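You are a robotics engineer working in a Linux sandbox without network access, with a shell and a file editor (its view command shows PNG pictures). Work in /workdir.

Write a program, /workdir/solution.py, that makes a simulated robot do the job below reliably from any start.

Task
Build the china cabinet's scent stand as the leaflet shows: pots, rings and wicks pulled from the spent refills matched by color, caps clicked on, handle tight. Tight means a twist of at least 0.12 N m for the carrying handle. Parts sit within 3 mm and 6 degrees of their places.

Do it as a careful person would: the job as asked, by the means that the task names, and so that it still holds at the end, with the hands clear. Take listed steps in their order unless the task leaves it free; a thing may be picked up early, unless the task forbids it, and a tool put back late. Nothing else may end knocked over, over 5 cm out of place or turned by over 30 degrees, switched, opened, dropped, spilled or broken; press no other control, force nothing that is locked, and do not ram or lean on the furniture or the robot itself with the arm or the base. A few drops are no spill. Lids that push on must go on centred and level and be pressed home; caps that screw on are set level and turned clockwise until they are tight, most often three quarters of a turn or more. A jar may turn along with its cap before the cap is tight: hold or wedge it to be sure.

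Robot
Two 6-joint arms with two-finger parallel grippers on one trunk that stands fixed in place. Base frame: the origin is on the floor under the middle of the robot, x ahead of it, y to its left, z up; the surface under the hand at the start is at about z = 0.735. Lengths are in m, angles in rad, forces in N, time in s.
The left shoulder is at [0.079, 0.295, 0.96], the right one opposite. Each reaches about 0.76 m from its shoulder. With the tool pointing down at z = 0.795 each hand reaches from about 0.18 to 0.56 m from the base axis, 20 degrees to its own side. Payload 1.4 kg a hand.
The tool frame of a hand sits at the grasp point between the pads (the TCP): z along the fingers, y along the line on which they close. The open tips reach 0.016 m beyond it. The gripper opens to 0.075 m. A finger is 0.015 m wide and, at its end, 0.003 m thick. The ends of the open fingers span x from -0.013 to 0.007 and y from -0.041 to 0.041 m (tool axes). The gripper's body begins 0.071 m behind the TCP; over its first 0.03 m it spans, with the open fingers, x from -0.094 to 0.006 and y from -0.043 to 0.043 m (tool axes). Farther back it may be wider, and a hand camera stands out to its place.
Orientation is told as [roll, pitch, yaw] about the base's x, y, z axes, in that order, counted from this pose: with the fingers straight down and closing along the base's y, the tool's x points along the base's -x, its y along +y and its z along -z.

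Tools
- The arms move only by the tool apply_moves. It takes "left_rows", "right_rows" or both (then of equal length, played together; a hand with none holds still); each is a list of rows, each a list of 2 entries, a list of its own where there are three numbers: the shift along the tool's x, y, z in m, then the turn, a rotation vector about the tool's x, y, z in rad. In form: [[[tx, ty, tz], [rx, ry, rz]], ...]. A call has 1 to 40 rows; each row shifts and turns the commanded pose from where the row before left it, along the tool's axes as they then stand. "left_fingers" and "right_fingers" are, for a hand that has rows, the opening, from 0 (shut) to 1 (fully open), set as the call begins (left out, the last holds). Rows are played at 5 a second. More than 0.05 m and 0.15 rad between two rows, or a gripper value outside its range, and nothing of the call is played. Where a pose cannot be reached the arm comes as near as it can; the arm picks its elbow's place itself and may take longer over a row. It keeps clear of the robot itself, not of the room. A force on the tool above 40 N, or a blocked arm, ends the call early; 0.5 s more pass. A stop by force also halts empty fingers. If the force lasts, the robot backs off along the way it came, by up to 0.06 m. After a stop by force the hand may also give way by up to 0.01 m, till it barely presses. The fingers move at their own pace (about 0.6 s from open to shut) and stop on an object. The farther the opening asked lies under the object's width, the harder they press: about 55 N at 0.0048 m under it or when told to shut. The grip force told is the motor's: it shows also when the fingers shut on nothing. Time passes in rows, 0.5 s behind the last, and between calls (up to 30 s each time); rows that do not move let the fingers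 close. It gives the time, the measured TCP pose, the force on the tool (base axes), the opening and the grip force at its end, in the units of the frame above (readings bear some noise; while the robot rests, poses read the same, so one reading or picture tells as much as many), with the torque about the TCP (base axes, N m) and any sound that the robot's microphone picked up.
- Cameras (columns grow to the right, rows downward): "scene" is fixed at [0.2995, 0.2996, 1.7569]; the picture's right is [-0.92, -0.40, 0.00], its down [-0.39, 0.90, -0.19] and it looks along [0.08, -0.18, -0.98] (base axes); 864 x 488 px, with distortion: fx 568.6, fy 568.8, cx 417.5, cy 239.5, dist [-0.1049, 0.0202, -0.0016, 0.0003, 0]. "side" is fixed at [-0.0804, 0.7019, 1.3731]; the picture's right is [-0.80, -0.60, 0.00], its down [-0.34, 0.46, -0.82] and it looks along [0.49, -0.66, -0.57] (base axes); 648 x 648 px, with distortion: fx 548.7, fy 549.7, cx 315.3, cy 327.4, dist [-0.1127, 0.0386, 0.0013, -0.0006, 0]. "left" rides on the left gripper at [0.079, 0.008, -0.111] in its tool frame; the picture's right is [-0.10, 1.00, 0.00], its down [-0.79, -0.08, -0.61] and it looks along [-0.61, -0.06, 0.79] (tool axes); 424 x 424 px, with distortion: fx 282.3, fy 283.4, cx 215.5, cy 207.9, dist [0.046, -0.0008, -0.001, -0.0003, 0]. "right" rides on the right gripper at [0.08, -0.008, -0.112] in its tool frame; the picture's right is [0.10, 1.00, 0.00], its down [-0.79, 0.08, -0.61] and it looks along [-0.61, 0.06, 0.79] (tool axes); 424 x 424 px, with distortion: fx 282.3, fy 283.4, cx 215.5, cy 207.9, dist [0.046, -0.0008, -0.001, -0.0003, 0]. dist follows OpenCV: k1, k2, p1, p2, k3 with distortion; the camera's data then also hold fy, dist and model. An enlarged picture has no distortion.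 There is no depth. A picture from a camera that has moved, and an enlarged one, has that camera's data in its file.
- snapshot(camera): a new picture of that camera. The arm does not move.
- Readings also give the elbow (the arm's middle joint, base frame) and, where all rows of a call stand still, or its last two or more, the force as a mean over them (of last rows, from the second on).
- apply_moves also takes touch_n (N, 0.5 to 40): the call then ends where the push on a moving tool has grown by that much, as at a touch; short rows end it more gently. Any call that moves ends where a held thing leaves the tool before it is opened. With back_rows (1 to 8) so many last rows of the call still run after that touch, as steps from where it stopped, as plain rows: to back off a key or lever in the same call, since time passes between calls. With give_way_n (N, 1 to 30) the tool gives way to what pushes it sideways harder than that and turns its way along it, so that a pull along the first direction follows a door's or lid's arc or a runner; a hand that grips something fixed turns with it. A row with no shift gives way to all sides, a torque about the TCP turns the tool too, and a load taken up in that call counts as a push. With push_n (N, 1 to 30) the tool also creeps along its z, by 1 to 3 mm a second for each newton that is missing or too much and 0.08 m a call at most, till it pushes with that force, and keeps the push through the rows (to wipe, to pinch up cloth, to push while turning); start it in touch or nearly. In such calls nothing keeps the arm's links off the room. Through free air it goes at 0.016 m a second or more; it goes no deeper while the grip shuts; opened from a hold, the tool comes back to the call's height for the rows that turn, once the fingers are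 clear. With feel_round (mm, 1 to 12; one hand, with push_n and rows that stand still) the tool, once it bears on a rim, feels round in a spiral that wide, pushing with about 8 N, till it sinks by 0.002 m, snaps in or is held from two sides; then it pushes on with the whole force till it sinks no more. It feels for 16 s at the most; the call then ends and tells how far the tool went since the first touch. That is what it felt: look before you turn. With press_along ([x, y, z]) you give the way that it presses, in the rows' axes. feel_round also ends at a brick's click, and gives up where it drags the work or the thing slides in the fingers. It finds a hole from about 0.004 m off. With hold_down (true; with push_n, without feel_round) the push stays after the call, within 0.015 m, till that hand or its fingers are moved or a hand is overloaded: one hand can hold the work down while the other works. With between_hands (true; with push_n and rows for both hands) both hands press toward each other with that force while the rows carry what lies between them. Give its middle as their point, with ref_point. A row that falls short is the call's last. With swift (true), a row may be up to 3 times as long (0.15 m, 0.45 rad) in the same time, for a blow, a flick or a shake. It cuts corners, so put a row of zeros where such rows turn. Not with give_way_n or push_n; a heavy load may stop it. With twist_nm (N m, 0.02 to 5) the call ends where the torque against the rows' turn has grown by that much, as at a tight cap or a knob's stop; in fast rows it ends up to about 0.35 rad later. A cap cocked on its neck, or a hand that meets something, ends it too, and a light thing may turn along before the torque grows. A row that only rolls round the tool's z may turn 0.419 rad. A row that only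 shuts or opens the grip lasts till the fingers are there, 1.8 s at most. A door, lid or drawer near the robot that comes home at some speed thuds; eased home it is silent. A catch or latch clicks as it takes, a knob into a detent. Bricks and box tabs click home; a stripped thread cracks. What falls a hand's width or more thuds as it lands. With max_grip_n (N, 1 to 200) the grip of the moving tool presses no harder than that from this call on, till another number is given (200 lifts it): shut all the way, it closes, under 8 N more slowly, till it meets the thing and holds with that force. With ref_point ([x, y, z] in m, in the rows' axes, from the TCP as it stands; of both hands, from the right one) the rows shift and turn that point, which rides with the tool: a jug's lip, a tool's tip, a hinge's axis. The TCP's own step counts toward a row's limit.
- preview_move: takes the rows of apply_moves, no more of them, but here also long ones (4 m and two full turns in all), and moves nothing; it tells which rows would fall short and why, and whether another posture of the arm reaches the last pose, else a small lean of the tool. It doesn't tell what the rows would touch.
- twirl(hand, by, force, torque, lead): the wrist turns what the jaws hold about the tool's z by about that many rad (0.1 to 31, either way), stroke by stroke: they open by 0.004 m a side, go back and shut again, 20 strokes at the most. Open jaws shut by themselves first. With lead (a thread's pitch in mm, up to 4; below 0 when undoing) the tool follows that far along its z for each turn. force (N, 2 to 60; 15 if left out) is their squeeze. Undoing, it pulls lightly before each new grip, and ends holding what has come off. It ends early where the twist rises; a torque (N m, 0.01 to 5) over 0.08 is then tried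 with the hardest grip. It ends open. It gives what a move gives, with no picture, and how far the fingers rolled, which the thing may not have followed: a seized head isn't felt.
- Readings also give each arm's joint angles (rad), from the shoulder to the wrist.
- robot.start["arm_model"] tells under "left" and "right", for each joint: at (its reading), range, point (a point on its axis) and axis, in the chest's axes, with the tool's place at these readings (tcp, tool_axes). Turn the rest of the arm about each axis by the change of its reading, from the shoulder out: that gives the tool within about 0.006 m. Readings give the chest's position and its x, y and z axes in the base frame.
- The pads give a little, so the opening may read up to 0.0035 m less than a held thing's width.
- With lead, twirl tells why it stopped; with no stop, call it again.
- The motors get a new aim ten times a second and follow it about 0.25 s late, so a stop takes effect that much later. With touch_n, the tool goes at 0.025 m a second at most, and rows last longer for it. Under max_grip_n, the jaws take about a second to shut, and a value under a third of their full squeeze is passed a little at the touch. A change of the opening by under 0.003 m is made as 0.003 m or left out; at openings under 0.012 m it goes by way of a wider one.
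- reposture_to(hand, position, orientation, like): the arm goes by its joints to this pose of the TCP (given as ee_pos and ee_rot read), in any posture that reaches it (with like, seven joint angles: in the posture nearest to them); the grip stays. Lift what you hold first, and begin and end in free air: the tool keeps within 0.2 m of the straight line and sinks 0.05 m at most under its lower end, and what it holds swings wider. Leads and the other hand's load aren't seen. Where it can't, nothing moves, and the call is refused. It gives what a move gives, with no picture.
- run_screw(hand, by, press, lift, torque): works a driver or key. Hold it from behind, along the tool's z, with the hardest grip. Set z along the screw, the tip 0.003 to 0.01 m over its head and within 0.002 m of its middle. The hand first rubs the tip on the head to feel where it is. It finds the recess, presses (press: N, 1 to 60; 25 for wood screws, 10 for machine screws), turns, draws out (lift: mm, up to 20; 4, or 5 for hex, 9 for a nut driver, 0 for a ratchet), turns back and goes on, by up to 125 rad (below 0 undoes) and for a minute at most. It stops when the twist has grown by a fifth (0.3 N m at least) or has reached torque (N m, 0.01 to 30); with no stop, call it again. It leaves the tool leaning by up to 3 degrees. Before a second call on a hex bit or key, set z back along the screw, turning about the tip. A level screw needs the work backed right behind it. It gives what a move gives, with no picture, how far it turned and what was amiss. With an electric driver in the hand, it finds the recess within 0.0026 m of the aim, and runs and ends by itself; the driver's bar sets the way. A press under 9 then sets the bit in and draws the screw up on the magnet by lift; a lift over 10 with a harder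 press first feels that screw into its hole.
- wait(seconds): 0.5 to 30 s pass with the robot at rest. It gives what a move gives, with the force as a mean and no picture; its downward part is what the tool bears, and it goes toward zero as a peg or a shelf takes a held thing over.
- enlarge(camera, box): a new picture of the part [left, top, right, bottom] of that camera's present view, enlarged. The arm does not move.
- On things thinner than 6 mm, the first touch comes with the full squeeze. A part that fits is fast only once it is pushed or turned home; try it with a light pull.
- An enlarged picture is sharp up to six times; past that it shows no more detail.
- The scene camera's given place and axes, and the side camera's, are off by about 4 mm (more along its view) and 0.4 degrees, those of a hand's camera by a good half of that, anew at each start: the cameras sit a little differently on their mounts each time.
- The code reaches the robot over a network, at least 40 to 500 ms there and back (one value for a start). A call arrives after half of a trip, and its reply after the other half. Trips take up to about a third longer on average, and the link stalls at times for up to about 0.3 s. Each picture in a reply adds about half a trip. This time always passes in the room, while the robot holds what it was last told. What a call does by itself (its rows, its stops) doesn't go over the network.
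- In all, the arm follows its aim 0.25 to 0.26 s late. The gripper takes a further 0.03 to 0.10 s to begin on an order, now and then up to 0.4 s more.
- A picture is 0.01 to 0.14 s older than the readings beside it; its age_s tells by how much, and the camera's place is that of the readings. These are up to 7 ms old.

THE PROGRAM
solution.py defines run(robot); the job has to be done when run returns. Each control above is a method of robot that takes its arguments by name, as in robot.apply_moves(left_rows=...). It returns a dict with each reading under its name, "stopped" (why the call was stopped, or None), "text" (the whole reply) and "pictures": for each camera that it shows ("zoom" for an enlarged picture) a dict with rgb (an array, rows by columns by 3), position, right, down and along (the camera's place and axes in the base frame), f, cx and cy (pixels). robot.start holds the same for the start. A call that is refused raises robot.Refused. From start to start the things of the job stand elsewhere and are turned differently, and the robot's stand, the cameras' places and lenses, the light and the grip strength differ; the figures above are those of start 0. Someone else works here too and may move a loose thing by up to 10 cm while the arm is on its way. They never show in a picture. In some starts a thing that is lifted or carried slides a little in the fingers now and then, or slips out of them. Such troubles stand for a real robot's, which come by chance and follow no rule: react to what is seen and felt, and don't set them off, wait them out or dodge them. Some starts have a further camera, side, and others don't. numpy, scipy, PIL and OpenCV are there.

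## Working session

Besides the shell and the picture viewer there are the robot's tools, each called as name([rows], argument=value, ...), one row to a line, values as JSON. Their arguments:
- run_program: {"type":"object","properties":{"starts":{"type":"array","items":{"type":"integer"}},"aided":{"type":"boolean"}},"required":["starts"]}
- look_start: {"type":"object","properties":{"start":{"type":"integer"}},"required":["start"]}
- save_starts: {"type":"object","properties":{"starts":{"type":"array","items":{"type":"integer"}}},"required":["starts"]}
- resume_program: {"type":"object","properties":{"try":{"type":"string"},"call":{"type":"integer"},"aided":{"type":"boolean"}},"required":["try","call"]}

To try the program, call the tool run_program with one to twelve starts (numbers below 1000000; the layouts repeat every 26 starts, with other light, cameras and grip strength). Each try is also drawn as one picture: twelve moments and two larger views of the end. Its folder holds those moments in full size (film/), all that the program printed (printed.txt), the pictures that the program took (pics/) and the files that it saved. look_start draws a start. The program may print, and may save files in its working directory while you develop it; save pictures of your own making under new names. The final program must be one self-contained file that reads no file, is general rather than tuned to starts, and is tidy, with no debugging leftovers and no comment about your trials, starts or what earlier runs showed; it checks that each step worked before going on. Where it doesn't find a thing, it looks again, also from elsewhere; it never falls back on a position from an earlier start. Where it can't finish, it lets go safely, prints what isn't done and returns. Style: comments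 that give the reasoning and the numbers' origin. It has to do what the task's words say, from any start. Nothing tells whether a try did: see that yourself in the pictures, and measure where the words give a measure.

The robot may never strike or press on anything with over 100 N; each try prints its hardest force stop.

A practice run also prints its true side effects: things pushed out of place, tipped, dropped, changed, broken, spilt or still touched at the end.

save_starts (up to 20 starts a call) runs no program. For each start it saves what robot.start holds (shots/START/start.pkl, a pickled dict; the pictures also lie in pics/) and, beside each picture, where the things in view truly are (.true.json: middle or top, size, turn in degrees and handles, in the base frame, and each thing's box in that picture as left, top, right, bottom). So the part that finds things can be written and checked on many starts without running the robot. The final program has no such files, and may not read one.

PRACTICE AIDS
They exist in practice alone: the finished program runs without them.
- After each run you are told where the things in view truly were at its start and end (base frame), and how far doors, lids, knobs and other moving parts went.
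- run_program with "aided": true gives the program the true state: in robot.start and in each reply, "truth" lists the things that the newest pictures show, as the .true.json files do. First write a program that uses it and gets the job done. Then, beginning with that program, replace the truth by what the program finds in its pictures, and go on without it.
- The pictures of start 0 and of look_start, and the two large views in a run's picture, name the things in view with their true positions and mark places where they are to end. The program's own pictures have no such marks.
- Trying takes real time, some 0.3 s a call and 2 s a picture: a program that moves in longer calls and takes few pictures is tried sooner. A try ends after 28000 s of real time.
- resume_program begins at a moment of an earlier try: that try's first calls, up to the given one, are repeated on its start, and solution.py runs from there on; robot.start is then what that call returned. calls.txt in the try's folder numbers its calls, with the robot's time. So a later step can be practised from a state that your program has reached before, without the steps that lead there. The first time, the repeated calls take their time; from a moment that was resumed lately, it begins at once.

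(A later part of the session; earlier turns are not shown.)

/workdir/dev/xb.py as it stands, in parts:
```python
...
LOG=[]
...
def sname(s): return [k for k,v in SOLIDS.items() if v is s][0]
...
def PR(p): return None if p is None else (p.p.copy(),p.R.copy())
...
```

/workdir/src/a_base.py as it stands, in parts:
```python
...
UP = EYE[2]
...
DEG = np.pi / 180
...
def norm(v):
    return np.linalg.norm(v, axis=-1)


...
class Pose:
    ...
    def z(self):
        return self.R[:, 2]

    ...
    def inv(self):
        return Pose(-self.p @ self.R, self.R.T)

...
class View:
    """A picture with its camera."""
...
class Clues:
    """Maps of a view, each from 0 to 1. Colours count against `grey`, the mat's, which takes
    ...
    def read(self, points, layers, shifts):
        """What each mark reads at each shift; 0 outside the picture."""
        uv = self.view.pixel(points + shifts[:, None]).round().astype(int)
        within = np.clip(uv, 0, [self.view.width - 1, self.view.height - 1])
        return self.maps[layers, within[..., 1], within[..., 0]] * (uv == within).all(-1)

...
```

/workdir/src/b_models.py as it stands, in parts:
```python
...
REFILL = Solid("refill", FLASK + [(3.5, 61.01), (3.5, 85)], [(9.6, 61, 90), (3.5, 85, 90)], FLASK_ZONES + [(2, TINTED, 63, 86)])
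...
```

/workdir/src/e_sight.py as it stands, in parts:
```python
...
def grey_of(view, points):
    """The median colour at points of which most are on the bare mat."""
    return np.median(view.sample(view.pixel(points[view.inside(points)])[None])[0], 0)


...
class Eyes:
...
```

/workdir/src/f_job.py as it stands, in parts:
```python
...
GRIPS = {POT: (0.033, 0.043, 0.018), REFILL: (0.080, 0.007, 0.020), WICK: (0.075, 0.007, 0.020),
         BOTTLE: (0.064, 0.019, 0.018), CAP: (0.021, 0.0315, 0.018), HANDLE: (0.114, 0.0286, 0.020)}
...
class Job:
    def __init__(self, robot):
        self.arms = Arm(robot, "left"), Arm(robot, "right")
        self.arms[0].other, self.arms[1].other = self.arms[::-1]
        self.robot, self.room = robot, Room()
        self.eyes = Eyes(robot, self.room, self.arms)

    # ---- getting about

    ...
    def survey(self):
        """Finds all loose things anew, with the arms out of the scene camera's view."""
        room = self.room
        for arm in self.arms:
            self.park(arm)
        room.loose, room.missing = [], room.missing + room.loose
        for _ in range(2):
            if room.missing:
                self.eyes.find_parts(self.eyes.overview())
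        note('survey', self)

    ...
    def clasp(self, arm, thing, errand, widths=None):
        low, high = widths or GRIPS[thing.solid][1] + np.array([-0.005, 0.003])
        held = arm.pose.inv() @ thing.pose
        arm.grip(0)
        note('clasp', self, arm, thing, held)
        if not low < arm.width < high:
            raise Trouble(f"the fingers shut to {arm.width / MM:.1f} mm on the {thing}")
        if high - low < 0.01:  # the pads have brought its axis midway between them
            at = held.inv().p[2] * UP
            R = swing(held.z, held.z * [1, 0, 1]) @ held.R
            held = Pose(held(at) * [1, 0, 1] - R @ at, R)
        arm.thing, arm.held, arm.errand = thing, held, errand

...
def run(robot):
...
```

```bash
cd /workdir && cat dev/xb.py dev/mock.py dev/b.sh dev/show.py dev/ov.py dev/q7.py
```

```text
import pickle,time
np.set_printoptions(precision=4,suppress=True,linewidth=200)
LOG=[]
SOLIDS=dict(POT=POT,BOTTLE=BOTTLE,REFILL=REFILL,WICK=WICK,CAP=CAP,HANDLE=HANDLE,STUD=STUD)
def sname(s): return [k for k,v in SOLIDS.items() if v is s][0]
class Pk(pickle.Pickler):
    def persistent_id(s,o): return sname(o) if isinstance(o,Solid) else None
class Un(pickle.Unpickler):
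    def persistent_load(s,k): return SOLIDS[k]
class Proxy:
    def __init__(s,robot): s.r=robot;s.n=0;s.start=robot.start;s.Refused=robot.Refused;s.last=None
    def __getattr__(s,k):
        if k.startswith('__') or k=='r': raise AttributeError(k)
        f=getattr(s.r,k)
        def g(**kw):
            s.n+=1;s.last=f(**kw)
            return s.last
        return g
    def __getstate__(s): return dict(n=s.n,start=s.start,last=None)
def ckpt(name,job):
    job.arms[0].call('wait',seconds=0.5)
    with open(f'ck_{name}.pkl','wb') as f: Pk(f).dump(job)
    print('CKPT',name,'call',job.robot.n,'t',job.arms[0].reply['t'],'cpu',round(time.process_time()))
def restore(run,name,robot):
    import glob
    job=Un(open(glob.glob(f'/workdir/runs/{run}*/ck_{name}.pkl')[0],'rb')).load();job.robot.r=robot.r;job.robot.Refused=robot.Refused;return job
def PR(p): return None if p is None else (p.p.copy(),p.R.copy())
def keep(tag,view,**k):
    if view is None: return None
    LOG.append(dict(tag=tag,rgb=view.rgb,p=view.pose.p,R=view.pose.R,f=view.f,c=view.centre,dist=view.dist,**k));return view
def save(): pickle.dump(LOG,open('log.pkl','wb'))
def find(r,name): return [t for t in r['truth'] if name in t['name']]
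def tr(robot,*names,cam='side'):
    r=robot.snapshot(camera=cam);return [(t['name'][:12],t['centre'],t['tilt'],t['yaw']) for name in names for t in find(r,name)]
def st(a,tag,why=None):
    extra=[l for l in a.reply['text'].split('\n') if not l.startswith(('left_','right_','chest','t:','left joints','right joints'))]
    print(tag,'t',a.reply['t'],'lag',np.round((a.aim.p-a.read.p)*1e3,1),'F',np.round(a.force,1),'T',a.torque,'w',a.width,a.reply[a.name+'_gripper_force'],'|',' ; '.join(extra)[:400])
def ball(P,r): return np.array(P)+r*np.vstack([EYE,-EYE])
def fixed_zoom(robot,cam,P,rad,tag):
    v=View(robot.start['pictures'][cam]);P=np.array(P);r=robot.enlarge(camera=cam,box=v.box_round(ball(P,rad),60));return keep(tag,View(r['pictures']['zoom']),truth=r.get('truth'))
def jl(a,tag=''):
    LOG.append(dict(tag='joint',name=a.name,note=tag,qa=inverse(a.base,a.aim),q=a.q,F=a.force,T=a.torque,base=a.base,read=PR(a.read),aim=PR(a.aim)))
def run(robot):
    import sys,types,os
    m=types.ModuleType(Proxy.__module__);m.__dict__.update(globals());sys.modules[Proxy.__module__]=m
    try: main(Proxy(robot))
    finally: save()
"""Offline job for checking plans: the surveyed layout, perfect tracking, no physics."""
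import sys,glob,pickle,time
sys.path.insert(0,'/workdir/dev')
exec(''.join(open(f).read() for f in sorted(glob.glob('/workdir/src/[a-f]_*.py'))))
np.set_printoptions(precision=3,suppress=True,linewidth=200)
SOLIDS=dict(POT=POT,BOTTLE=BOTTLE,REFILL=REFILL,WICK=WICK,CAP=CAP,HANDLE=HANDLE,STUD=STUD)
FIX=pickle.load(open('/workdir/dev/fix.pkl','rb'));PARTS=pickle.load(open('/workdir/dev/parts.pkl','rb'))
EV=[]
def lean_of(arm): return round(np.arccos(-arm.pose.z[2])/DEG)
def note(tag,*a):
    if tag=='clasp': EV.append(f"{a[1].name[0]}:{a[2].solid.name[:3]}{lean_of(a[1])}")
    if tag=='down': EV.append('v' if a[2].upright else '_')
    if tag=='press': arm=a[1];EV.append(f"P{lean_of(arm)}/{0.1/norm(arm.straining(arm.aim,-UP,arm.held.p).p-arm.aim.p):.0f}N")
    if tag=='stroke' and not a[3] and a[2]<4: EV.append(f"s{a[2]/DEG:.0f}")
class Mock:
    class Refused(Exception): pass
    def __init__(s,n): s.start=pickle.load(open(f'/workdir/shots/{n}/start.pkl','rb'));s.r={k:v for k,v in s.start.items() if k!='pictures'};s.t=0;s.calls=0;s.turned=0;s.want=0
    def apply_moves(s,**k):
        s.r.update(stopped=None,text='heard: snap');s.calls+=1
        for arm in s.job.arms:
            n=arm.name;sign=-arm.side
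            if n+'_fingers' in k: s.r[n+'_width']=k[n+'_fingers']*.075 or s.want
            if n+'_rows' not in k: continue
            P=arm.aim;s.t+=.7+.2*len(k[n+'_rows'])
            for p,r in k[n+'_rows']:
                assert norm(p)<=.05 and norm(r)<=.15,(p,r)
                N=P@Pose(p,turn(r));q=inverse(arm.base,N)
                if q is None or (q<Q_LOW-.1).any() or (q>Q_HIGH+.09).any(): s.r['text']='out of reach';break
                P=N
                if 'twist_nm' in k:
                    s.turned+=norm(r)
                    if s.turned>8*np.pi: s.r['stopped']='torque';break
            q=inverse(arm.base,P);s.r[n+'_ee_pos']=P.p;s.r[n+'_ee_rot']=Rotation.from_matrix(P.R@FINGERS_DOWN).as_euler('xyz')
            s.r[n+'_joint angles']=[sign*q[0],q[1],0,q[2],q[3],sign*q[4]+np.pi/2,sign*q[5]]
        return dict(s.r)
class Blind(Eyes):
    def sight_stand(s,arm): pass
    def inspect(s,*a): pass
    def in_hand(s,arm): return True
class MJob(Job):
    def prepare(s): pass
    def survey(s):
        for a in s.arms: s.park(a)
    def clasp(s,arm,thing,errand,widths=None):
        s.robot.want=np.mean(widths) if widths is not None else GRIPS[thing.solid][1];Job.clasp(s,arm,thing,errand,widths)
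def job_for(s):
    m=Mock(s);job=m.job=MJob(m);r=job.room;r.stand,r.mat,r.leaflet=[Pose(*p) for p in FIX[s][1]];r.missing=[];job.eyes.__class__=Blind
    for a in job.arms: a.errors[:]=0;a.follow(np.linspace(a.q,a.rest,30))
    r.loose=[Thing(SOLIDS[k],Pose(p,R),c) for k,c,p,R in PARTS[s]];return job
def build(job,wicks=True):
    r=job.room
    for c in HUES:
        pot=[t for t in r.loose if t.solid is POT and t.colour==c][0];r.loose.remove(pot);pot.pose=r.ring(c);r.built.append(pot)
        if wicks: r.built.append(Thing(WICK,r.ring(c)+UP*0.008,c));[t for t in r.loose if t.solid is REFILL and t.colour==c][0].solid=BOTTLE
if __name__=='__main__':
    for s in map(int,sys.argv[2:]):
        job=job_for(s);EV.clear();t0=time.time()
        if sys.argv[1]=='caps': build(job)
        try:
            for i in range(90):
                if not job.advance(): break
            else: EV.append('LOOP')
        except Trouble as e: EV.append('TROUBLE '+str(e))
        print(s,f'sim {job.robot.t:.0f} calls {job.robot.calls} cpu {time.time()-t0:.0f}',' '.join(EV),flush=True)
#!/bin/bash
# experiment build: library + helpers + given experiment files
cd /workdir; cat src/[a-f]_*.py dev/xb.py $(for f in "$@"; do echo dev/$f; done) > solution.py; python3 -m py_compile solution.py
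import sys,pickle,glob;sys.path.insert(0,'/workdir/dev')
from mont import mont
d=sorted(glob.glob('/workdir/runs/*'))[-1] if sys.argv[1]=='-' else sys.argv[1]
L=pickle.load(open(d+'/log.pkl','rb'));tags=sys.argv[4:]
L=[l for l in L if 'rgb' in l and (not tags or l['tag'] in tags)]
import cv2
ims=[cv2.resize(l['rgb'][...,::-1],None,fx=424/l['rgb'].shape[0],fy=424/l['rgb'].shape[0],interpolation=cv2.INTER_AREA) for l in L]
ims=[i[:,(i.shape[1]-424)//2:][:,:424].copy() for i in ims]
for i,l in zip(ims,L): cv2.putText(i,l['tag'],(30,14),0,.5,(0,255,255),1)
mont(ims,'/workdir/pics/m1.png',int(sys.argv[2]),float(sys.argv[3]))
import sys,glob,pickle
sys.path.insert(0,'/workdir/dev')
exec(''.join(open(f).read() for f in sorted(glob.glob('/workdir/src/[a-f]_*.py'))))
from mont import mont
np.set_printoptions(precision=4,suppress=True,linewidth=200)
def lview(l):
    R=l['R'];return View(dict(rgb=l['rgb'],right=R[:,0],down=R[:,1],along=R[:,2],position=l['p'],f=l['f'][0],fy=l['f'][1],cx=l['c'][0],cy=l['c'][1],dist=l['dist']))
def load(run,*tags):
    d=sorted(glob.glob(f'/workdir/runs/{run}*'))[0]
    return [l for l in pickle.load(open(d+'/log.pkl','rb')) if not tags or l['tag'] in tags]
def draw(view,points,scale=1,im=None,col=(0,255,255),rad=1):
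    if im is None: im=cv2.resize(view.rgb[...,::-1],None,fx=scale,fy=scale,interpolation=cv2.INTER_CUBIC)
    if len(points):
        for u in view.pixel(np.array(points)):
            if np.abs(u).max()<5000: cv2.circle(im,tuple(int(x) for x in ((u+.5)*scale-.5)*8),int(rad*8),col,-1,cv2.LINE_AA,3)
    return im
def medges(model,pose,view): return posed_edges(model(pose.inv()(view.pose.p)),pose)[:,:3]
def fit_shape(make,x0,views,poses,free,reaches=(14,10,6,4,3,2,2,2),prior=1.0,shown=None):
    """make(x)->model(eye). joint fit of the shape and per-view poses (free: 6 sigmas)"""
    x=np.array(x0,float);tw=[np.zeros(6) for _ in views];n=len(x)
    for reach in reaches:
        H=np.zeros((n+6*len(views),)*2);g=np.zeros(len(H));res=[]
        for k,(v,P) in enumerate(zip(views,poses)):
            Q=P.moved(tw[k],P.p);eye=Q.inv()(v.pose.p)
            E=posed_edges(make(x)(eye),Q);ok=v.inside(E[:,:3])
            if shown: ok&=shown(v,E[:,:3])
            E=E[ok];uv,nrm,off,found=seek_edges(v,E,reach)
            J=np.zeros((len(E),len(H)))
            for i in range(n):
                y=x.copy();y[i]+=0.02;E2=posed_edges(make(y)(eye),Q)
                d=norm(E2[None,:,:3]-E[:,None,:3]);j=d.argmin(1)
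                J[:,i]=((v.pixel(E2[j,:3])-uv)*nrm).sum(1)/0.02*(d.min(1)<1e-4)
            G=np.stack([((v.pixel(E[:,:3]+1e-5*e)-uv)*nrm).sum(1)*1e5 for e in EYE],1)
            J[:,n+6*k:n+6*k+6]=np.hstack([G,cross(E[:,:3]-Q.p,G)])
            w=found/(1+(off/max(reach/2,1))**2)**2
            H+=(J.T*w)@J;g+=(J.T*w)@off;res.append((np.abs(off)<1.2)[found].sum()/len(E))
        pr=np.r_[np.ones(n)/np.asarray(prior)**2,np.tile(1/np.array(free)**2,len(views))]
        s=np.linalg.solve(H+np.diag(pr),g-pr*np.r_[x-x0,np.concatenate(tw)])
        x+=s[:n];tw=[t+s[n+6*k:n+6*k+6] for k,t in enumerate(tw)]
    return x,tw,np.round(res,2)
exec(open('/workdir/dev/sv.py').read())
FIX=pickle.load(open('/workdir/dev/fix.pkl','rb'))
def room_for(s):
    g,P=FIX[s];r=Room();r.stand,r.mat,r.leaflet=[Pose(*p) for p in P];return g,r
def truths(s):
    l=over(s);T=list(l['truth'])
    for t in truth(s):
        if not any(t['name']==e['name'] and norm(np.subtract(t['centre'],e['centre']))<0.04 for e in T): T.append(t)
    for t in list(T):
        if 'wick' in t['name'] and not any('refill' in e['name'] and norm(np.subtract(t['centre'],e['centre']))<0.04 for e in T): T.append(dict(t,name='refill'))
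    for t in T:
        if 'cap' in t['name']: t['yaw0']=min((e for e in truth(s) if 'cap' in e['name']),key=lambda e:norm(np.subtract(t['centre'],e['centre'])))['yaw']
    return T
def offset(s,room):
    h=[t for t in truths(s) if 'handle' in t['name']][0]['centre'];return flat(room.stand.p+[.135,0,0]-h)
if __name__: pass
```

```bash
cd /workdir && python3 - <<'E'
s=open('src/f_job.py').read()
s=s.replace("""        low, high = widths or GRIPS[thing.solid][1] + np.array([-0.005, 0.003])
""","""        low, high = GRIPS[thing.solid][1] + np.array([-0.005, 0.003]) if widths is None else widths
""")
open('src/f_job.py','w').write(s)
E
timeout 550 python3 dev/mock.py all 5
```

```text
5 sim 818 calls 413 cpu 15 l:pot20 l:pot20 r:pot20 l:pot10 l:ref20 r:ref75 l:emp35 v r:ref20 l:ref75 r:emp35 v l:ref20 r:ref75 l:emp35 v r:ref20 l:ref75 r:emp35 v l:cap38 v l:cap10 P6/31N r:cap10 _ r:cap50 v r:cap20 P14/23N l:cap50 v l:cap0 P1/42N r:cap50 _ l:cap50 v l:cap10 P6/33N l:han33 s168
```

```bash
cd /workdir && (OMP_NUM_THREADS=1 timeout 560 python3 dev/mock.py all $(seq 0 12) > /tmp/m1.txt 2>&1 &  OMP_NUM_THREADS=1 timeout 560 python3 dev/mock.py all $(seq 13 25) > /tmp/m2.txt 2>&1; wait); cat /tmp/m1.txt /tmp/m2.txt
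```

```text
0 sim 244 calls 136 cpu 6 l:pot10 l:pot10 l:pot10 l:pot0 l:ref20 r:ref75 l:emp35 v l:ref20 r:ref75 l:emp35 TROUBLE no room to set the purple empty refill down
1 sim 242 calls 136 cpu 6 l:pot10 l:pot10 l:pot27 l:pot0 l:ref20 r:ref75 l:emp35 v l:ref20 r:ref75 l:emp35 TROUBLE no room to set the purple empty refill down
2 sim 846 calls 422 cpu 16 r:pot20 r:pot10 r:pot10 r:pot20 l:ref20 r:ref75 l:emp35 v r:ref20 l:ref75 r:emp35 v l:ref20 r:ref75 l:emp35 v r:ref20 l:ref75 r:emp35 v l:cap10 _ l:cap38 v l:cap20 P14/23N l:cap32 _ l:cap50 v r:cap27 P20/24N r:cap50 v r:cap0 P4/32N r:cap32 _ r:cap50 v r:cap0 P1/42N r:han33 s168
3 sim 915 calls 458 cpu 24 l:pot10 l:pot10 r:pot10 l:pot10 l:ref20 r:ref75 l:emp35 v r:ref20 l:ref75 r:emp35 v l:ref20 r:ref75 l:emp35 v r:ref20 l:ref75 r:emp35 v l:cap10 _ l:cap38 v l:cap10 P6/32N r:cap24 _ r:cap10 _ l:cap24 _ l:cap38 v l:cap20 P14/25N l:cap24 _ l:cap38 v l:cap0 P1/44N r:cap24 _ l:cap50 v l:cap0 P4/34N l:han27 s180
4 sim 825 calls 416 cpu 17 l:pot20 r:pot20 r:pot10 l:pot10 l:ref20 r:ref75 l:emp35 v r:ref20 l:ref75 r:emp35 v l:ref20 r:ref75 l:emp35 v r:ref20 l:ref75 r:emp35 v l:cap10 P6/29N r:cap10 _ r:cap38 v r:cap10 P6/30N r:cap50 v r:cap10 P6/31N l:cap32 _ l:cap10 _ l:cap38 v l:cap10 P6/30N r:han33 s156
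5 sim 818 calls 413 cpu 15 l:pot20 l:pot20 r:pot20 l:pot10 l:ref20 r:ref75 l:emp35 v r:ref20 l:ref75 r:emp35 v l:ref20 r:ref75 l:emp35 v r:ref20 l:ref75 r:emp35 v l:cap38 v l:cap10 P6/31N r:cap10 _ r:cap50 v r:cap20 P14/23N l:cap50 v l:cap0 P1/42N r:cap50 _ l:cap50 v l:cap10 P6/33N l:han33 s168
6 sim 242 calls 136 cpu 6 l:pot10 l:pot10 l:pot10 l:pot0 l:ref20 r:ref75 l:emp35 v l:ref20 r:ref75 l:emp35 TROUBLE no room to set the purple empty refill down
7 sim 244 calls 136 cpu 6 l:pot10 l:pot10 l:pot20 l:pot0 l:ref20 r:ref75 l:emp35 v l:ref20 r:ref75 l:emp35 TROUBLE no room to set the purple empty refill down
8 sim 911 calls 458 cpu 21 l:pot10 l:pot10 r:pot10 l:pot10 l:ref20 r:ref75 l:emp35 v r:ref20 l:ref75 r:emp35 v l:ref20 r:ref75 l:emp35 v r:ref20 l:ref75 r:emp35 v r:cap10 _ r:cap10 _ r:cap50 v l:cap27 P20/24N r:cap10 _ r:cap38 v r:cap20 P14/24N l:cap24 _ l:cap38 v l:cap0 P1/43N l:cap24 _ l:cap10 _ l:cap38 v l:cap0 P4/32N l:han33 s168
9 sim 631 calls 334 cpu 13 l:pot27 l:pot27 r:pot20 l:pot10 l:ref20 r:ref75 l:emp35 v r:ref27 l:ref75 r:emp42 v l:ref20 r:ref75 l:emp35 v r:ref20 l:ref75 r:emp35 v l:cap24 _ l:cap50 v l:cap20 P14/24N r:cap50 v l:cap27 P19/19N l:cap47 _ l:cap50 v l:cap0 P4/34N TROUBLE the cap is out of reach
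10 sim 244 calls 136 cpu 6 l:pot10 l:pot10 l:pot10 l:pot0 l:ref20 r:ref75 l:emp35 v l:ref20 r:ref75 l:emp35 TROUBLE no room to set the purple empty refill down
11 sim 241 calls 136 cpu 6 l:pot10 l:pot10 l:pot10 l:pot0 l:ref20 r:ref75 l:emp35 v l:ref20 r:ref75 l:emp35 TROUBLE no room to set the purple empty refill down
12 sim 1109 calls 596 cpu 46 r:pot10 r:pot10 r:pot10 l:pot10 l:ref20 r:ref75 l:emp35 v r:ref20 l:ref75 r:emp35 v l:ref20 r:ref75 l:emp35 v r:ref20 l:ref75 r:emp35 v l:cap10 _ l:cap10 _ l:cap10 _ l:cap10 _ l:cap10 _ l:cap10 _ l:cap10 _ l:cap10 _ l:cap10 _ l:cap10 _ l:cap10 _ l:cap10 _ l:cap10 _ l:cap10 _ l:cap10 _ l:cap10 _ l:cap10 _ l:cap10 _ l:cap10 _ l:cap10 _ l:cap10 _ l:cap10 _ l:cap10 _ l:cap10 _ l:cap10 _ l:cap10 _ l:cap10 _ l:cap10 _ l:cap10 _ l:cap10 _ l:cap10 _ LOOP
13 sim 1018 calls 599 cpu 28 l:pot27 l:pot33 r:pot33 l:pot20 l:ref27 r:ref75 l:emp42 v r:ref39 l:ref75 r:emp54 v l:ref20 r:ref75 l:emp35 v r:ref27 l:ref75 r:emp42 v l:cap24 _ l:cap50 v l:cap27 P19/19N r:cap24 _ r:cap50 v r:cap20 v r:cap20 v r:cap20 v r:cap20 v r:cap20 v r:cap20 v r:cap20 v r:cap20 v r:cap20 v r:cap20 v r:cap20 v r:cap20 v r:cap20 v r:cap20 v r:cap20 v r:cap20 v r:cap20 v r:cap20 v r:cap20 v r:cap20 v r:cap20 v r:cap20 v r:cap20 v r:cap20 v r:cap20 v r:cap20 v LOOP
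14 sim 243 calls 136 cpu 6 l:pot10 l:pot10 l:pot20 l:pot0 l:ref20 r:ref75 l:emp35 v l:ref20 r:ref75 l:emp35 TROUBLE no room to set the purple empty refill down
/workdir/dev/mock.py:9: RuntimeWarning: invalid value encountered in arccos
  def lean_of(arm): return round(np.arccos(-arm.pose.z[2])/DEG)
Traceback (most recent call last):
  File "/workdir/dev/mock.py", line 61, in <module>
    if not job.advance(): break
           ~~~~~~~~~~~^^
  File "<string>", line 1813, in advance
  File "<string>", line 1565, in fetch
  File "<string>", line 1421, in pick
  File "/workdir/dev/mock.py", line 45, in clasp
    s.robot.want=np.mean(widths) if widths is not None else GRIPS[thing.solid][1];Job.clasp(s,arm,thing,errand,widths)
                                                                                  ~~~~~~~~~^^^^^^^^^^^^^^^^^^^^^^^^^^^
  File "<string>", line 1435, in clasp
  File "/workdir/dev/mock.py", line 11, in note
    if tag=='clasp': EV.append(f"{a[1].name[0]}:{a[2].solid.name[:3]}{lean_of(a[1])}")
                                                                      ~~~~~~~^^^^^^
  File "/workdir/dev/mock.py", line 9, in lean_of
    def lean_of(arm): return round(np.arccos(-arm.pose.z[2])/DEG)
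                             ~~~~~^^^^^^^^^^^^^^^^^^^^^^^^^^^^^^^
ValueError: cannot convert float NaN to integer
```

```bash
cd /workdir && cat >> dev/xb.py <<'E'
# ---- hooks of the job
import io,types
class Sk(pickle.Pickler):
    def persistent_id(s,o):
        if isinstance(o,Solid): return sname(o)
        if isinstance(o,(Proxy,types.MethodType)) or isinstance(o,types.FunctionType) and '<locals>' in o.__qualname__: return 'none'
        return None
    def reducer_override(s,o):
        if isinstance(o,View):
            d={k:v for k,v in o.__dict__.items() if k not in('rgb','smooth')};return (View.__new__,(View,),d) if 0 else (mkobj,('View',d))
        if isinstance(o,Arm): return (mkobj,('Arm',{}),{k:v for k,v in o.__dict__.items() if k!='reply'})
        return NotImplemented
def mkobj(n,d):
    c=globals()[n];o=c.__new__(c);o.__dict__.update(d);return o
def dumps(*o):
    f=io.BytesIO();Sk(f).dump(o);return f.getvalue()
def snap(eyes,arm,*more): return dumps(eyes,arm,*more)
T0=time.time();JOB=[]
def now():
    j=JOB[0];return f"[{j.robot.n:4d} t{(j.robot.last or {}).get('t',0):6.0f} r{time.time()-T0:5.0f}]"
KIND={'pot':'pot','refill':'wick','empty refill':'refill','wick':'wick','cap':'cap','handle':'handle'}
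def truth_of(thing,pose=None,T=None):
    T=T if T is not None else (JOB[0].robot.last or {}).get('truth') or []
    pose=pose or thing.pose
    c=pose(UP*(0.045 if thing.solid is REFILL else thing.solid.height/2))
    T=[t for t in T if KIND[thing.solid.name] in t['name']]
    if not T: return 'no truth'
    t=min(T,key=lambda t:norm(t['centre']-c))
    return f"est-true {np.round((c-t['centre'])*1e3,1)} tilt {np.arccos(np.clip(pose.z[2],-1,1))/DEG:.1f}/{t['tilt']} yaw {np.arctan2(pose.z[1],pose.z[0])/DEG:.0f}/{t['yaw']}"
def lean_of(arm): return round(np.arccos(np.clip(-arm.pose.z[2],-1,1))/DEG)
def jpg(rgb): return cv2.imencode('.webp',rgb,[cv2.IMWRITE_WEBP_QUALITY,101])[1].tobytes()
def keep2(tag,view,**k):
    LOG.append(dict(tag=tag,img=jpg(view.rgb),p=view.pose.p,R=view.pose.R,f=view.f,c=view.centre,dist=view.dist,n=JOB[0].robot.n,truth=(JOB[0].robot.last or {}).get('truth'),**k))
PRESS=[]
def note(tag,*a):
    if tag=='found': return
    if tag=='cal':
        print(now(),'cal',a[0].name,a[1],'err deg',np.round(a[0].errors[:6]/DEG,1),'shift',np.round(a[0].errors[10:13]*1e3,1))
    elif tag=='top': keep2('top',a[1],state=dumps(a[0]))
    elif tag=='survey':
        r=a[0].room;print(now(),'survey loose',len(r.loose),'built',len(r.built),'missing',[str(t) for t in r.missing])
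    elif tag=='stand':
        eyes,arm,view,located,before=a;keep2('stand',view,state=before,ok=located is not None)
        print(now(),'  stand',arm.name,'FAILED' if located is None else f'moved {np.round((located.pose@view.pose.inv())(eyes.room.stand.p)*1e3-eyes.room.stand.p*1e3,1)}')
    elif tag=='close':
        eyes,arm,view,thing,pose,pivot,turns,shifts,spread,score,found,fit=a
        keep2('close',view,state=dumps(eyes,arm,thing,pose,pivot,turns,shifts,spread),name=str(thing),held=arm.thing is thing,score=score,share=fit.share,fit=PR(fit.pose),found=PR(found))
        print(now(),'  close',arm.name,thing,'held' if arm.thing is thing else '',f'score {score:.2f} share {fit.share:.2f}/{fit.count} moved',np.round(fit.twist[:3]*1e3,1),np.round(fit.twist[3:]/DEG,1),truth_of(thing,fit.pose))
    elif tag=='clasp': print(now(),'clasp',a[1].name,a[2],'lean',lean_of(a[1]),'w',a[1].width)
    elif tag=='down': print(now(),'down',a[1].name,a[2],a[2].pose.p)
    elif tag=='above': print(now(),'above',a[1].name,a[1].thing,'lean',lean_of(a[1]),'miss',np.round((a[1].pose(a[1].held.p)-a[2].p)*1e3,1))
    elif tag=='lowered': print(now(),'lowered',a[1].thing,'height',round(a[3]*1e3,1),'miss',np.round((a[1].pose(a[1].held.p)-a[2].p)*1e3,1)[:2])
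    elif tag=='left': print(now(),'left',a[2],'off seat',np.round((a[2].pose.p-a[3].p)*1e3,1))
    elif tag=='press': print(now(),'press',a[2],'lag',np.round((a[1].aim.p-a[1].read.p)*1e3),'F',a[1].force,'snap' in a[3])
    elif tag=='pull': print(now(),'pull',[l for l in a[2].split('\n') if 'heard' in l],'w',a[1].width)
    elif tag=='stroke': print(now(),'stroke turned',round(a[2]/DEG),'stops',a[3],'T',a[1].torque)
    elif tag=='job': JOB[:]=[a[0]];a[0].eyes.robot=a[0].robot
    else: print(now(),tag,*a)
E
python3 - <<'E'
s=open('/workdir/dev/xb.py').read()
s=s.replace("def run(robot):\n    import sys","run_job=run\ndef run(robot):\n    import sys")
open('/workdir/dev/xb.py','w').write(s)
s=open('/workdir/src/f_job.py').read()
s=s.replace("""        self.eyes = Eyes(robot, self.room, self.arms)
""","""        self.eyes = Eyes(robot, self.room, self.arms)
        note('job', self)
""")
open('/workdir/src/f_job.py','w').write(s)
s=open('/workdir/src/e_sight.py').read()
s=s.replace("""        room = self.room
        clues = Clues(top, grey_of(top, room.mat""","""        room = self.room
        note('top', self, top)
        clues = Clues(top, grey_of(top, room.mat""")
open('/workdir/src/e_sight.py','w').write(s)
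E
cat > dev/full.py <<'E'
def main(robot): run_job(robot)
E
sed -i 's/def lean_of(arm): return round(np.arccos(-arm.pose.z\[2\])\/DEG)/def lean_of(arm): return round(np.arccos(np.clip(-arm.pose.z[2],-1,1))\/DEG)/' dev/mock.py
dev/b.sh full.py; ls runs; ls runs/022* | head; du -sh runs; df -h /workdir | tail -1
```

```text
003_start5
004_start5
005_start5
006_start5
007_start1
007_start10
007_start15
007_start5
008_start5
009_start5
010_start5
011_start5
012_start5
013_start5
014_start5
015_start5
016_start5
017_start5
018_start5
019_start5
020_start26
020_start27
020_start30
020_start33
020_start35
020_start36
021_start28
021_start29
021_start31
021_start32
021_start34
021_start37
021_start38
021_start39
021_start40
021_start41
022_start42
022_start43
022_start44
022_start45
022_start46
022_start47
022_start48
022_start49
022_start50
022_start51
runs/022_start42:
calls.txt
film
film.png
log.pkl
pics
printed.txt
solution.py

runs/022_start43:
893M	runs
/dev/vda        252G  2.6G   79G   4% /
```

run_program(starts=[5], aided=true)

```text
start 5: the program did not end by itself; ended at 21302 s after 12255 calls; force stops 0; side effects: dome pine is still touched; picture: runs/023_start5/film.png
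truly, at the start (base frame, m): yellow scent pot middle [0.368, -0.119, 0.773], turned 162.0 degrees; yellow wick middle [0.365, 0.282, 0.788], turned -99.0 degrees; purple scent pot middle [0.337, 0.189, 0.773], turned 101.0 degrees; purple wick middle [0.365, -0.188, 0.788], turned -93.0 degrees; red scent pot middle [0.473, -0.069, 0.773], turned -84.0 degrees; red wick middle [0.44, 0.377, 0.788], turned -87.0 degrees; green scent pot middle [0.434, 0.17, 0.773], turned 146.0 degrees; green wick middle [0.44, -0.283, 0.788], turned -81.0 degrees; pierced cap middle [0.497, 0.189, 0.759], turned 103.0 degrees; pierced cap middle [0.606, -0.034, 0.759], turned 100.0 degrees; pierced cap middle [0.58, 0.276, 0.759], turned 156.0 degrees; pierced cap middle [0.552, -0.176, 0.759], turned -153.0 degrees; carrying handle middle [0.565, 0.047, 0.808], turned 0.0 degrees; lilac refill bottle middle [0.365, -0.188, 0.773], turned -93.0 degrees; cherry refill bottle middle [0.44, 0.377, 0.773], turned -87.0 degrees; lemon refill bottle middle [0.365, 0.282, 0.773], turned -99.0 degrees
truly, at the end (base frame, m): yellow scent pot middle [0.473, 0.09, 0.789], turned -160.0 degrees; yellow wick middle [0.474, 0.09, 0.807], turned -148.0 degrees; purple scent pot middle [0.474, 0.004, 0.789], turned 94.0 degrees; purple wick middle [0.473, 0.004, 0.807], turned -89.0 degrees; red scent pot middle [0.388, 0.09, 0.789], turned -97.0 degrees; red wick middle [0.388, 0.091, 0.807], turned -159.0 degrees; green scent pot middle [0.388, 0.004, 0.789], turned 134.0 degrees; green wick middle [0.388, 0.004, 0.807], turned -47.0 degrees; pierced cap middle [0.473, 0.09, 0.832], turned 168.0 degrees; pierced cap middle [0.601, -0.035, 0.759], turned -172.0 degrees; pierced cap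 middle [0.581, 0.277, 0.759], turned 72.0 degrees; pierced cap middle [0.447, 0.201, 0.796], turned 137.0 degrees; carrying handle middle [0.565, 0.047, 0.808], turned 0.0 degrees; lemon refill bottle middle [0.369, 0.277, 0.773], turned -101.0 degrees; marble scent stand middle [0.43, 0.047, 0.758], turned -90.0 degrees; grey baize board middle [0.45, 0.047, 0.745], turned -90.0 degrees
  close left cap  score 0.79 share 0.56/91 moved [ 0.2  0.9 -0.9] [-1.1  1.   0.6] est-true [-0.9 12.9 -0.4] tilt 91.5/90 yaw 46/135.0
[12107 t 21042 r27641] clasp left cap lean 10 w 0.0308
[12113 t 21051 r27656] down left cap [0.4357 0.2011 0.7602]
[12119 t     0 r27672] survey loose 8 built 9 missing []
[12122 t     0 r27687]   close left cap  score 0.77 share 0.49/91 moved [ 3.5  4.  -4.8] [-0.5  0.5  2. ] est-true [ 2.4 16.  -4.3] tilt 90.7/90 yaw 47/136.0
[12128 t 21080 r27695] clasp left cap lean 10 w 0.0307
[12134 t 21089 r27708] down left cap [0.4353 0.2007 0.7599]
[12140 t     0 r27725] survey loose 8 built 9 missing []
[12143 t     0 r27739]   close left cap  score 0.78 share 0.52/91 moved [-1.9  0.9 -0.8] [-0.8  0.8  0.3] est-true [-2.  12.9 -0.3] tilt 91.1/90 yaw 45/135.0
[12149 t 21117 r27747] clasp left cap lean 10 w 0.0308
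[12155 t 21125 r27761] down left cap [0.4344 0.1995 0.7599]
[12161 t     0 r27777] survey loose 8 built 9 missing []
[12164 t     0 r27790]   close left cap  score 0.81 share 0.55/91 moved [-1.4  1.1 -0.9] [-2.2  2.1  1.6] est-true [-1.4 12.  -0.4] tilt 93.0/90 yaw 47/136.0
[12170 t 21153 r27798] clasp left cap lean 10 w 0.0307
[12176 t 21162 r27812] down left cap [0.4338 0.2012 0.7607]
[12182 t     0 r27827] survey loose 8 built 9 missing []
[12185 t     0 r27841]   close left cap  score 0.80 share 0.55/91 moved [-0.2  0.4 -0.6] [-1.8  1.7  0.7] est-true [-2.2 12.3 -0.1] tilt 92.5/90 yaw 46/136.0
[12191 t 21190 r27848] clasp left cap lean 10 w 0.0308
[12197 t 21198 r27862] down left cap [0.4353 0.1989 0.7605]
[12203 t     0 r27877] survey loose 8 built 9 missing []
[12206 t     0 r27892]   close left cap  score 0.79 share 0.36/91 moved [ 1.4  3.1 -4.8] [-1.9  2.  -2.1] est-true [-0.6 14.1 -4.3] tilt 92.8/90 yaw 43/136.0
[12212 t 21226 r27900] clasp left cap lean 10 w 0.0309
[12218 t 21235 r27913] down left cap [0.4348 0.1995 0.7607]
[12224 t     0 r27928] survey loose 8 built 9 missing []
[12227 t     0 r27941]   close left cap  score 0.78 share 0.47/93 moved [ 0.2 -1.4  1.5] [ 0.1 -0.1  1.4] est-true [-0.7 11.6  2. ] tilt 89.9/90 yaw 46/140.0
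[12233 t 21263 r27946] clasp left cap lean 10 w 0.0306
[12239 t 21272 r27962] down left cap [0.4338 0.1999 0.7595]
[12245 t     0 r27977] survey loose 8 built 9 missing []
[12248 t     0 r27991]   close left cap  score 0.79 share 0.56/91 moved [-0.3  0.4 -1.3] [-1.9  1.9  1.4] est-true [-1.3 12.3 -0.8] tilt 92.7/90 yaw 46/136.0
[12254 t 21300 r27999] clasp left cap lean 10 w 0.0307
```

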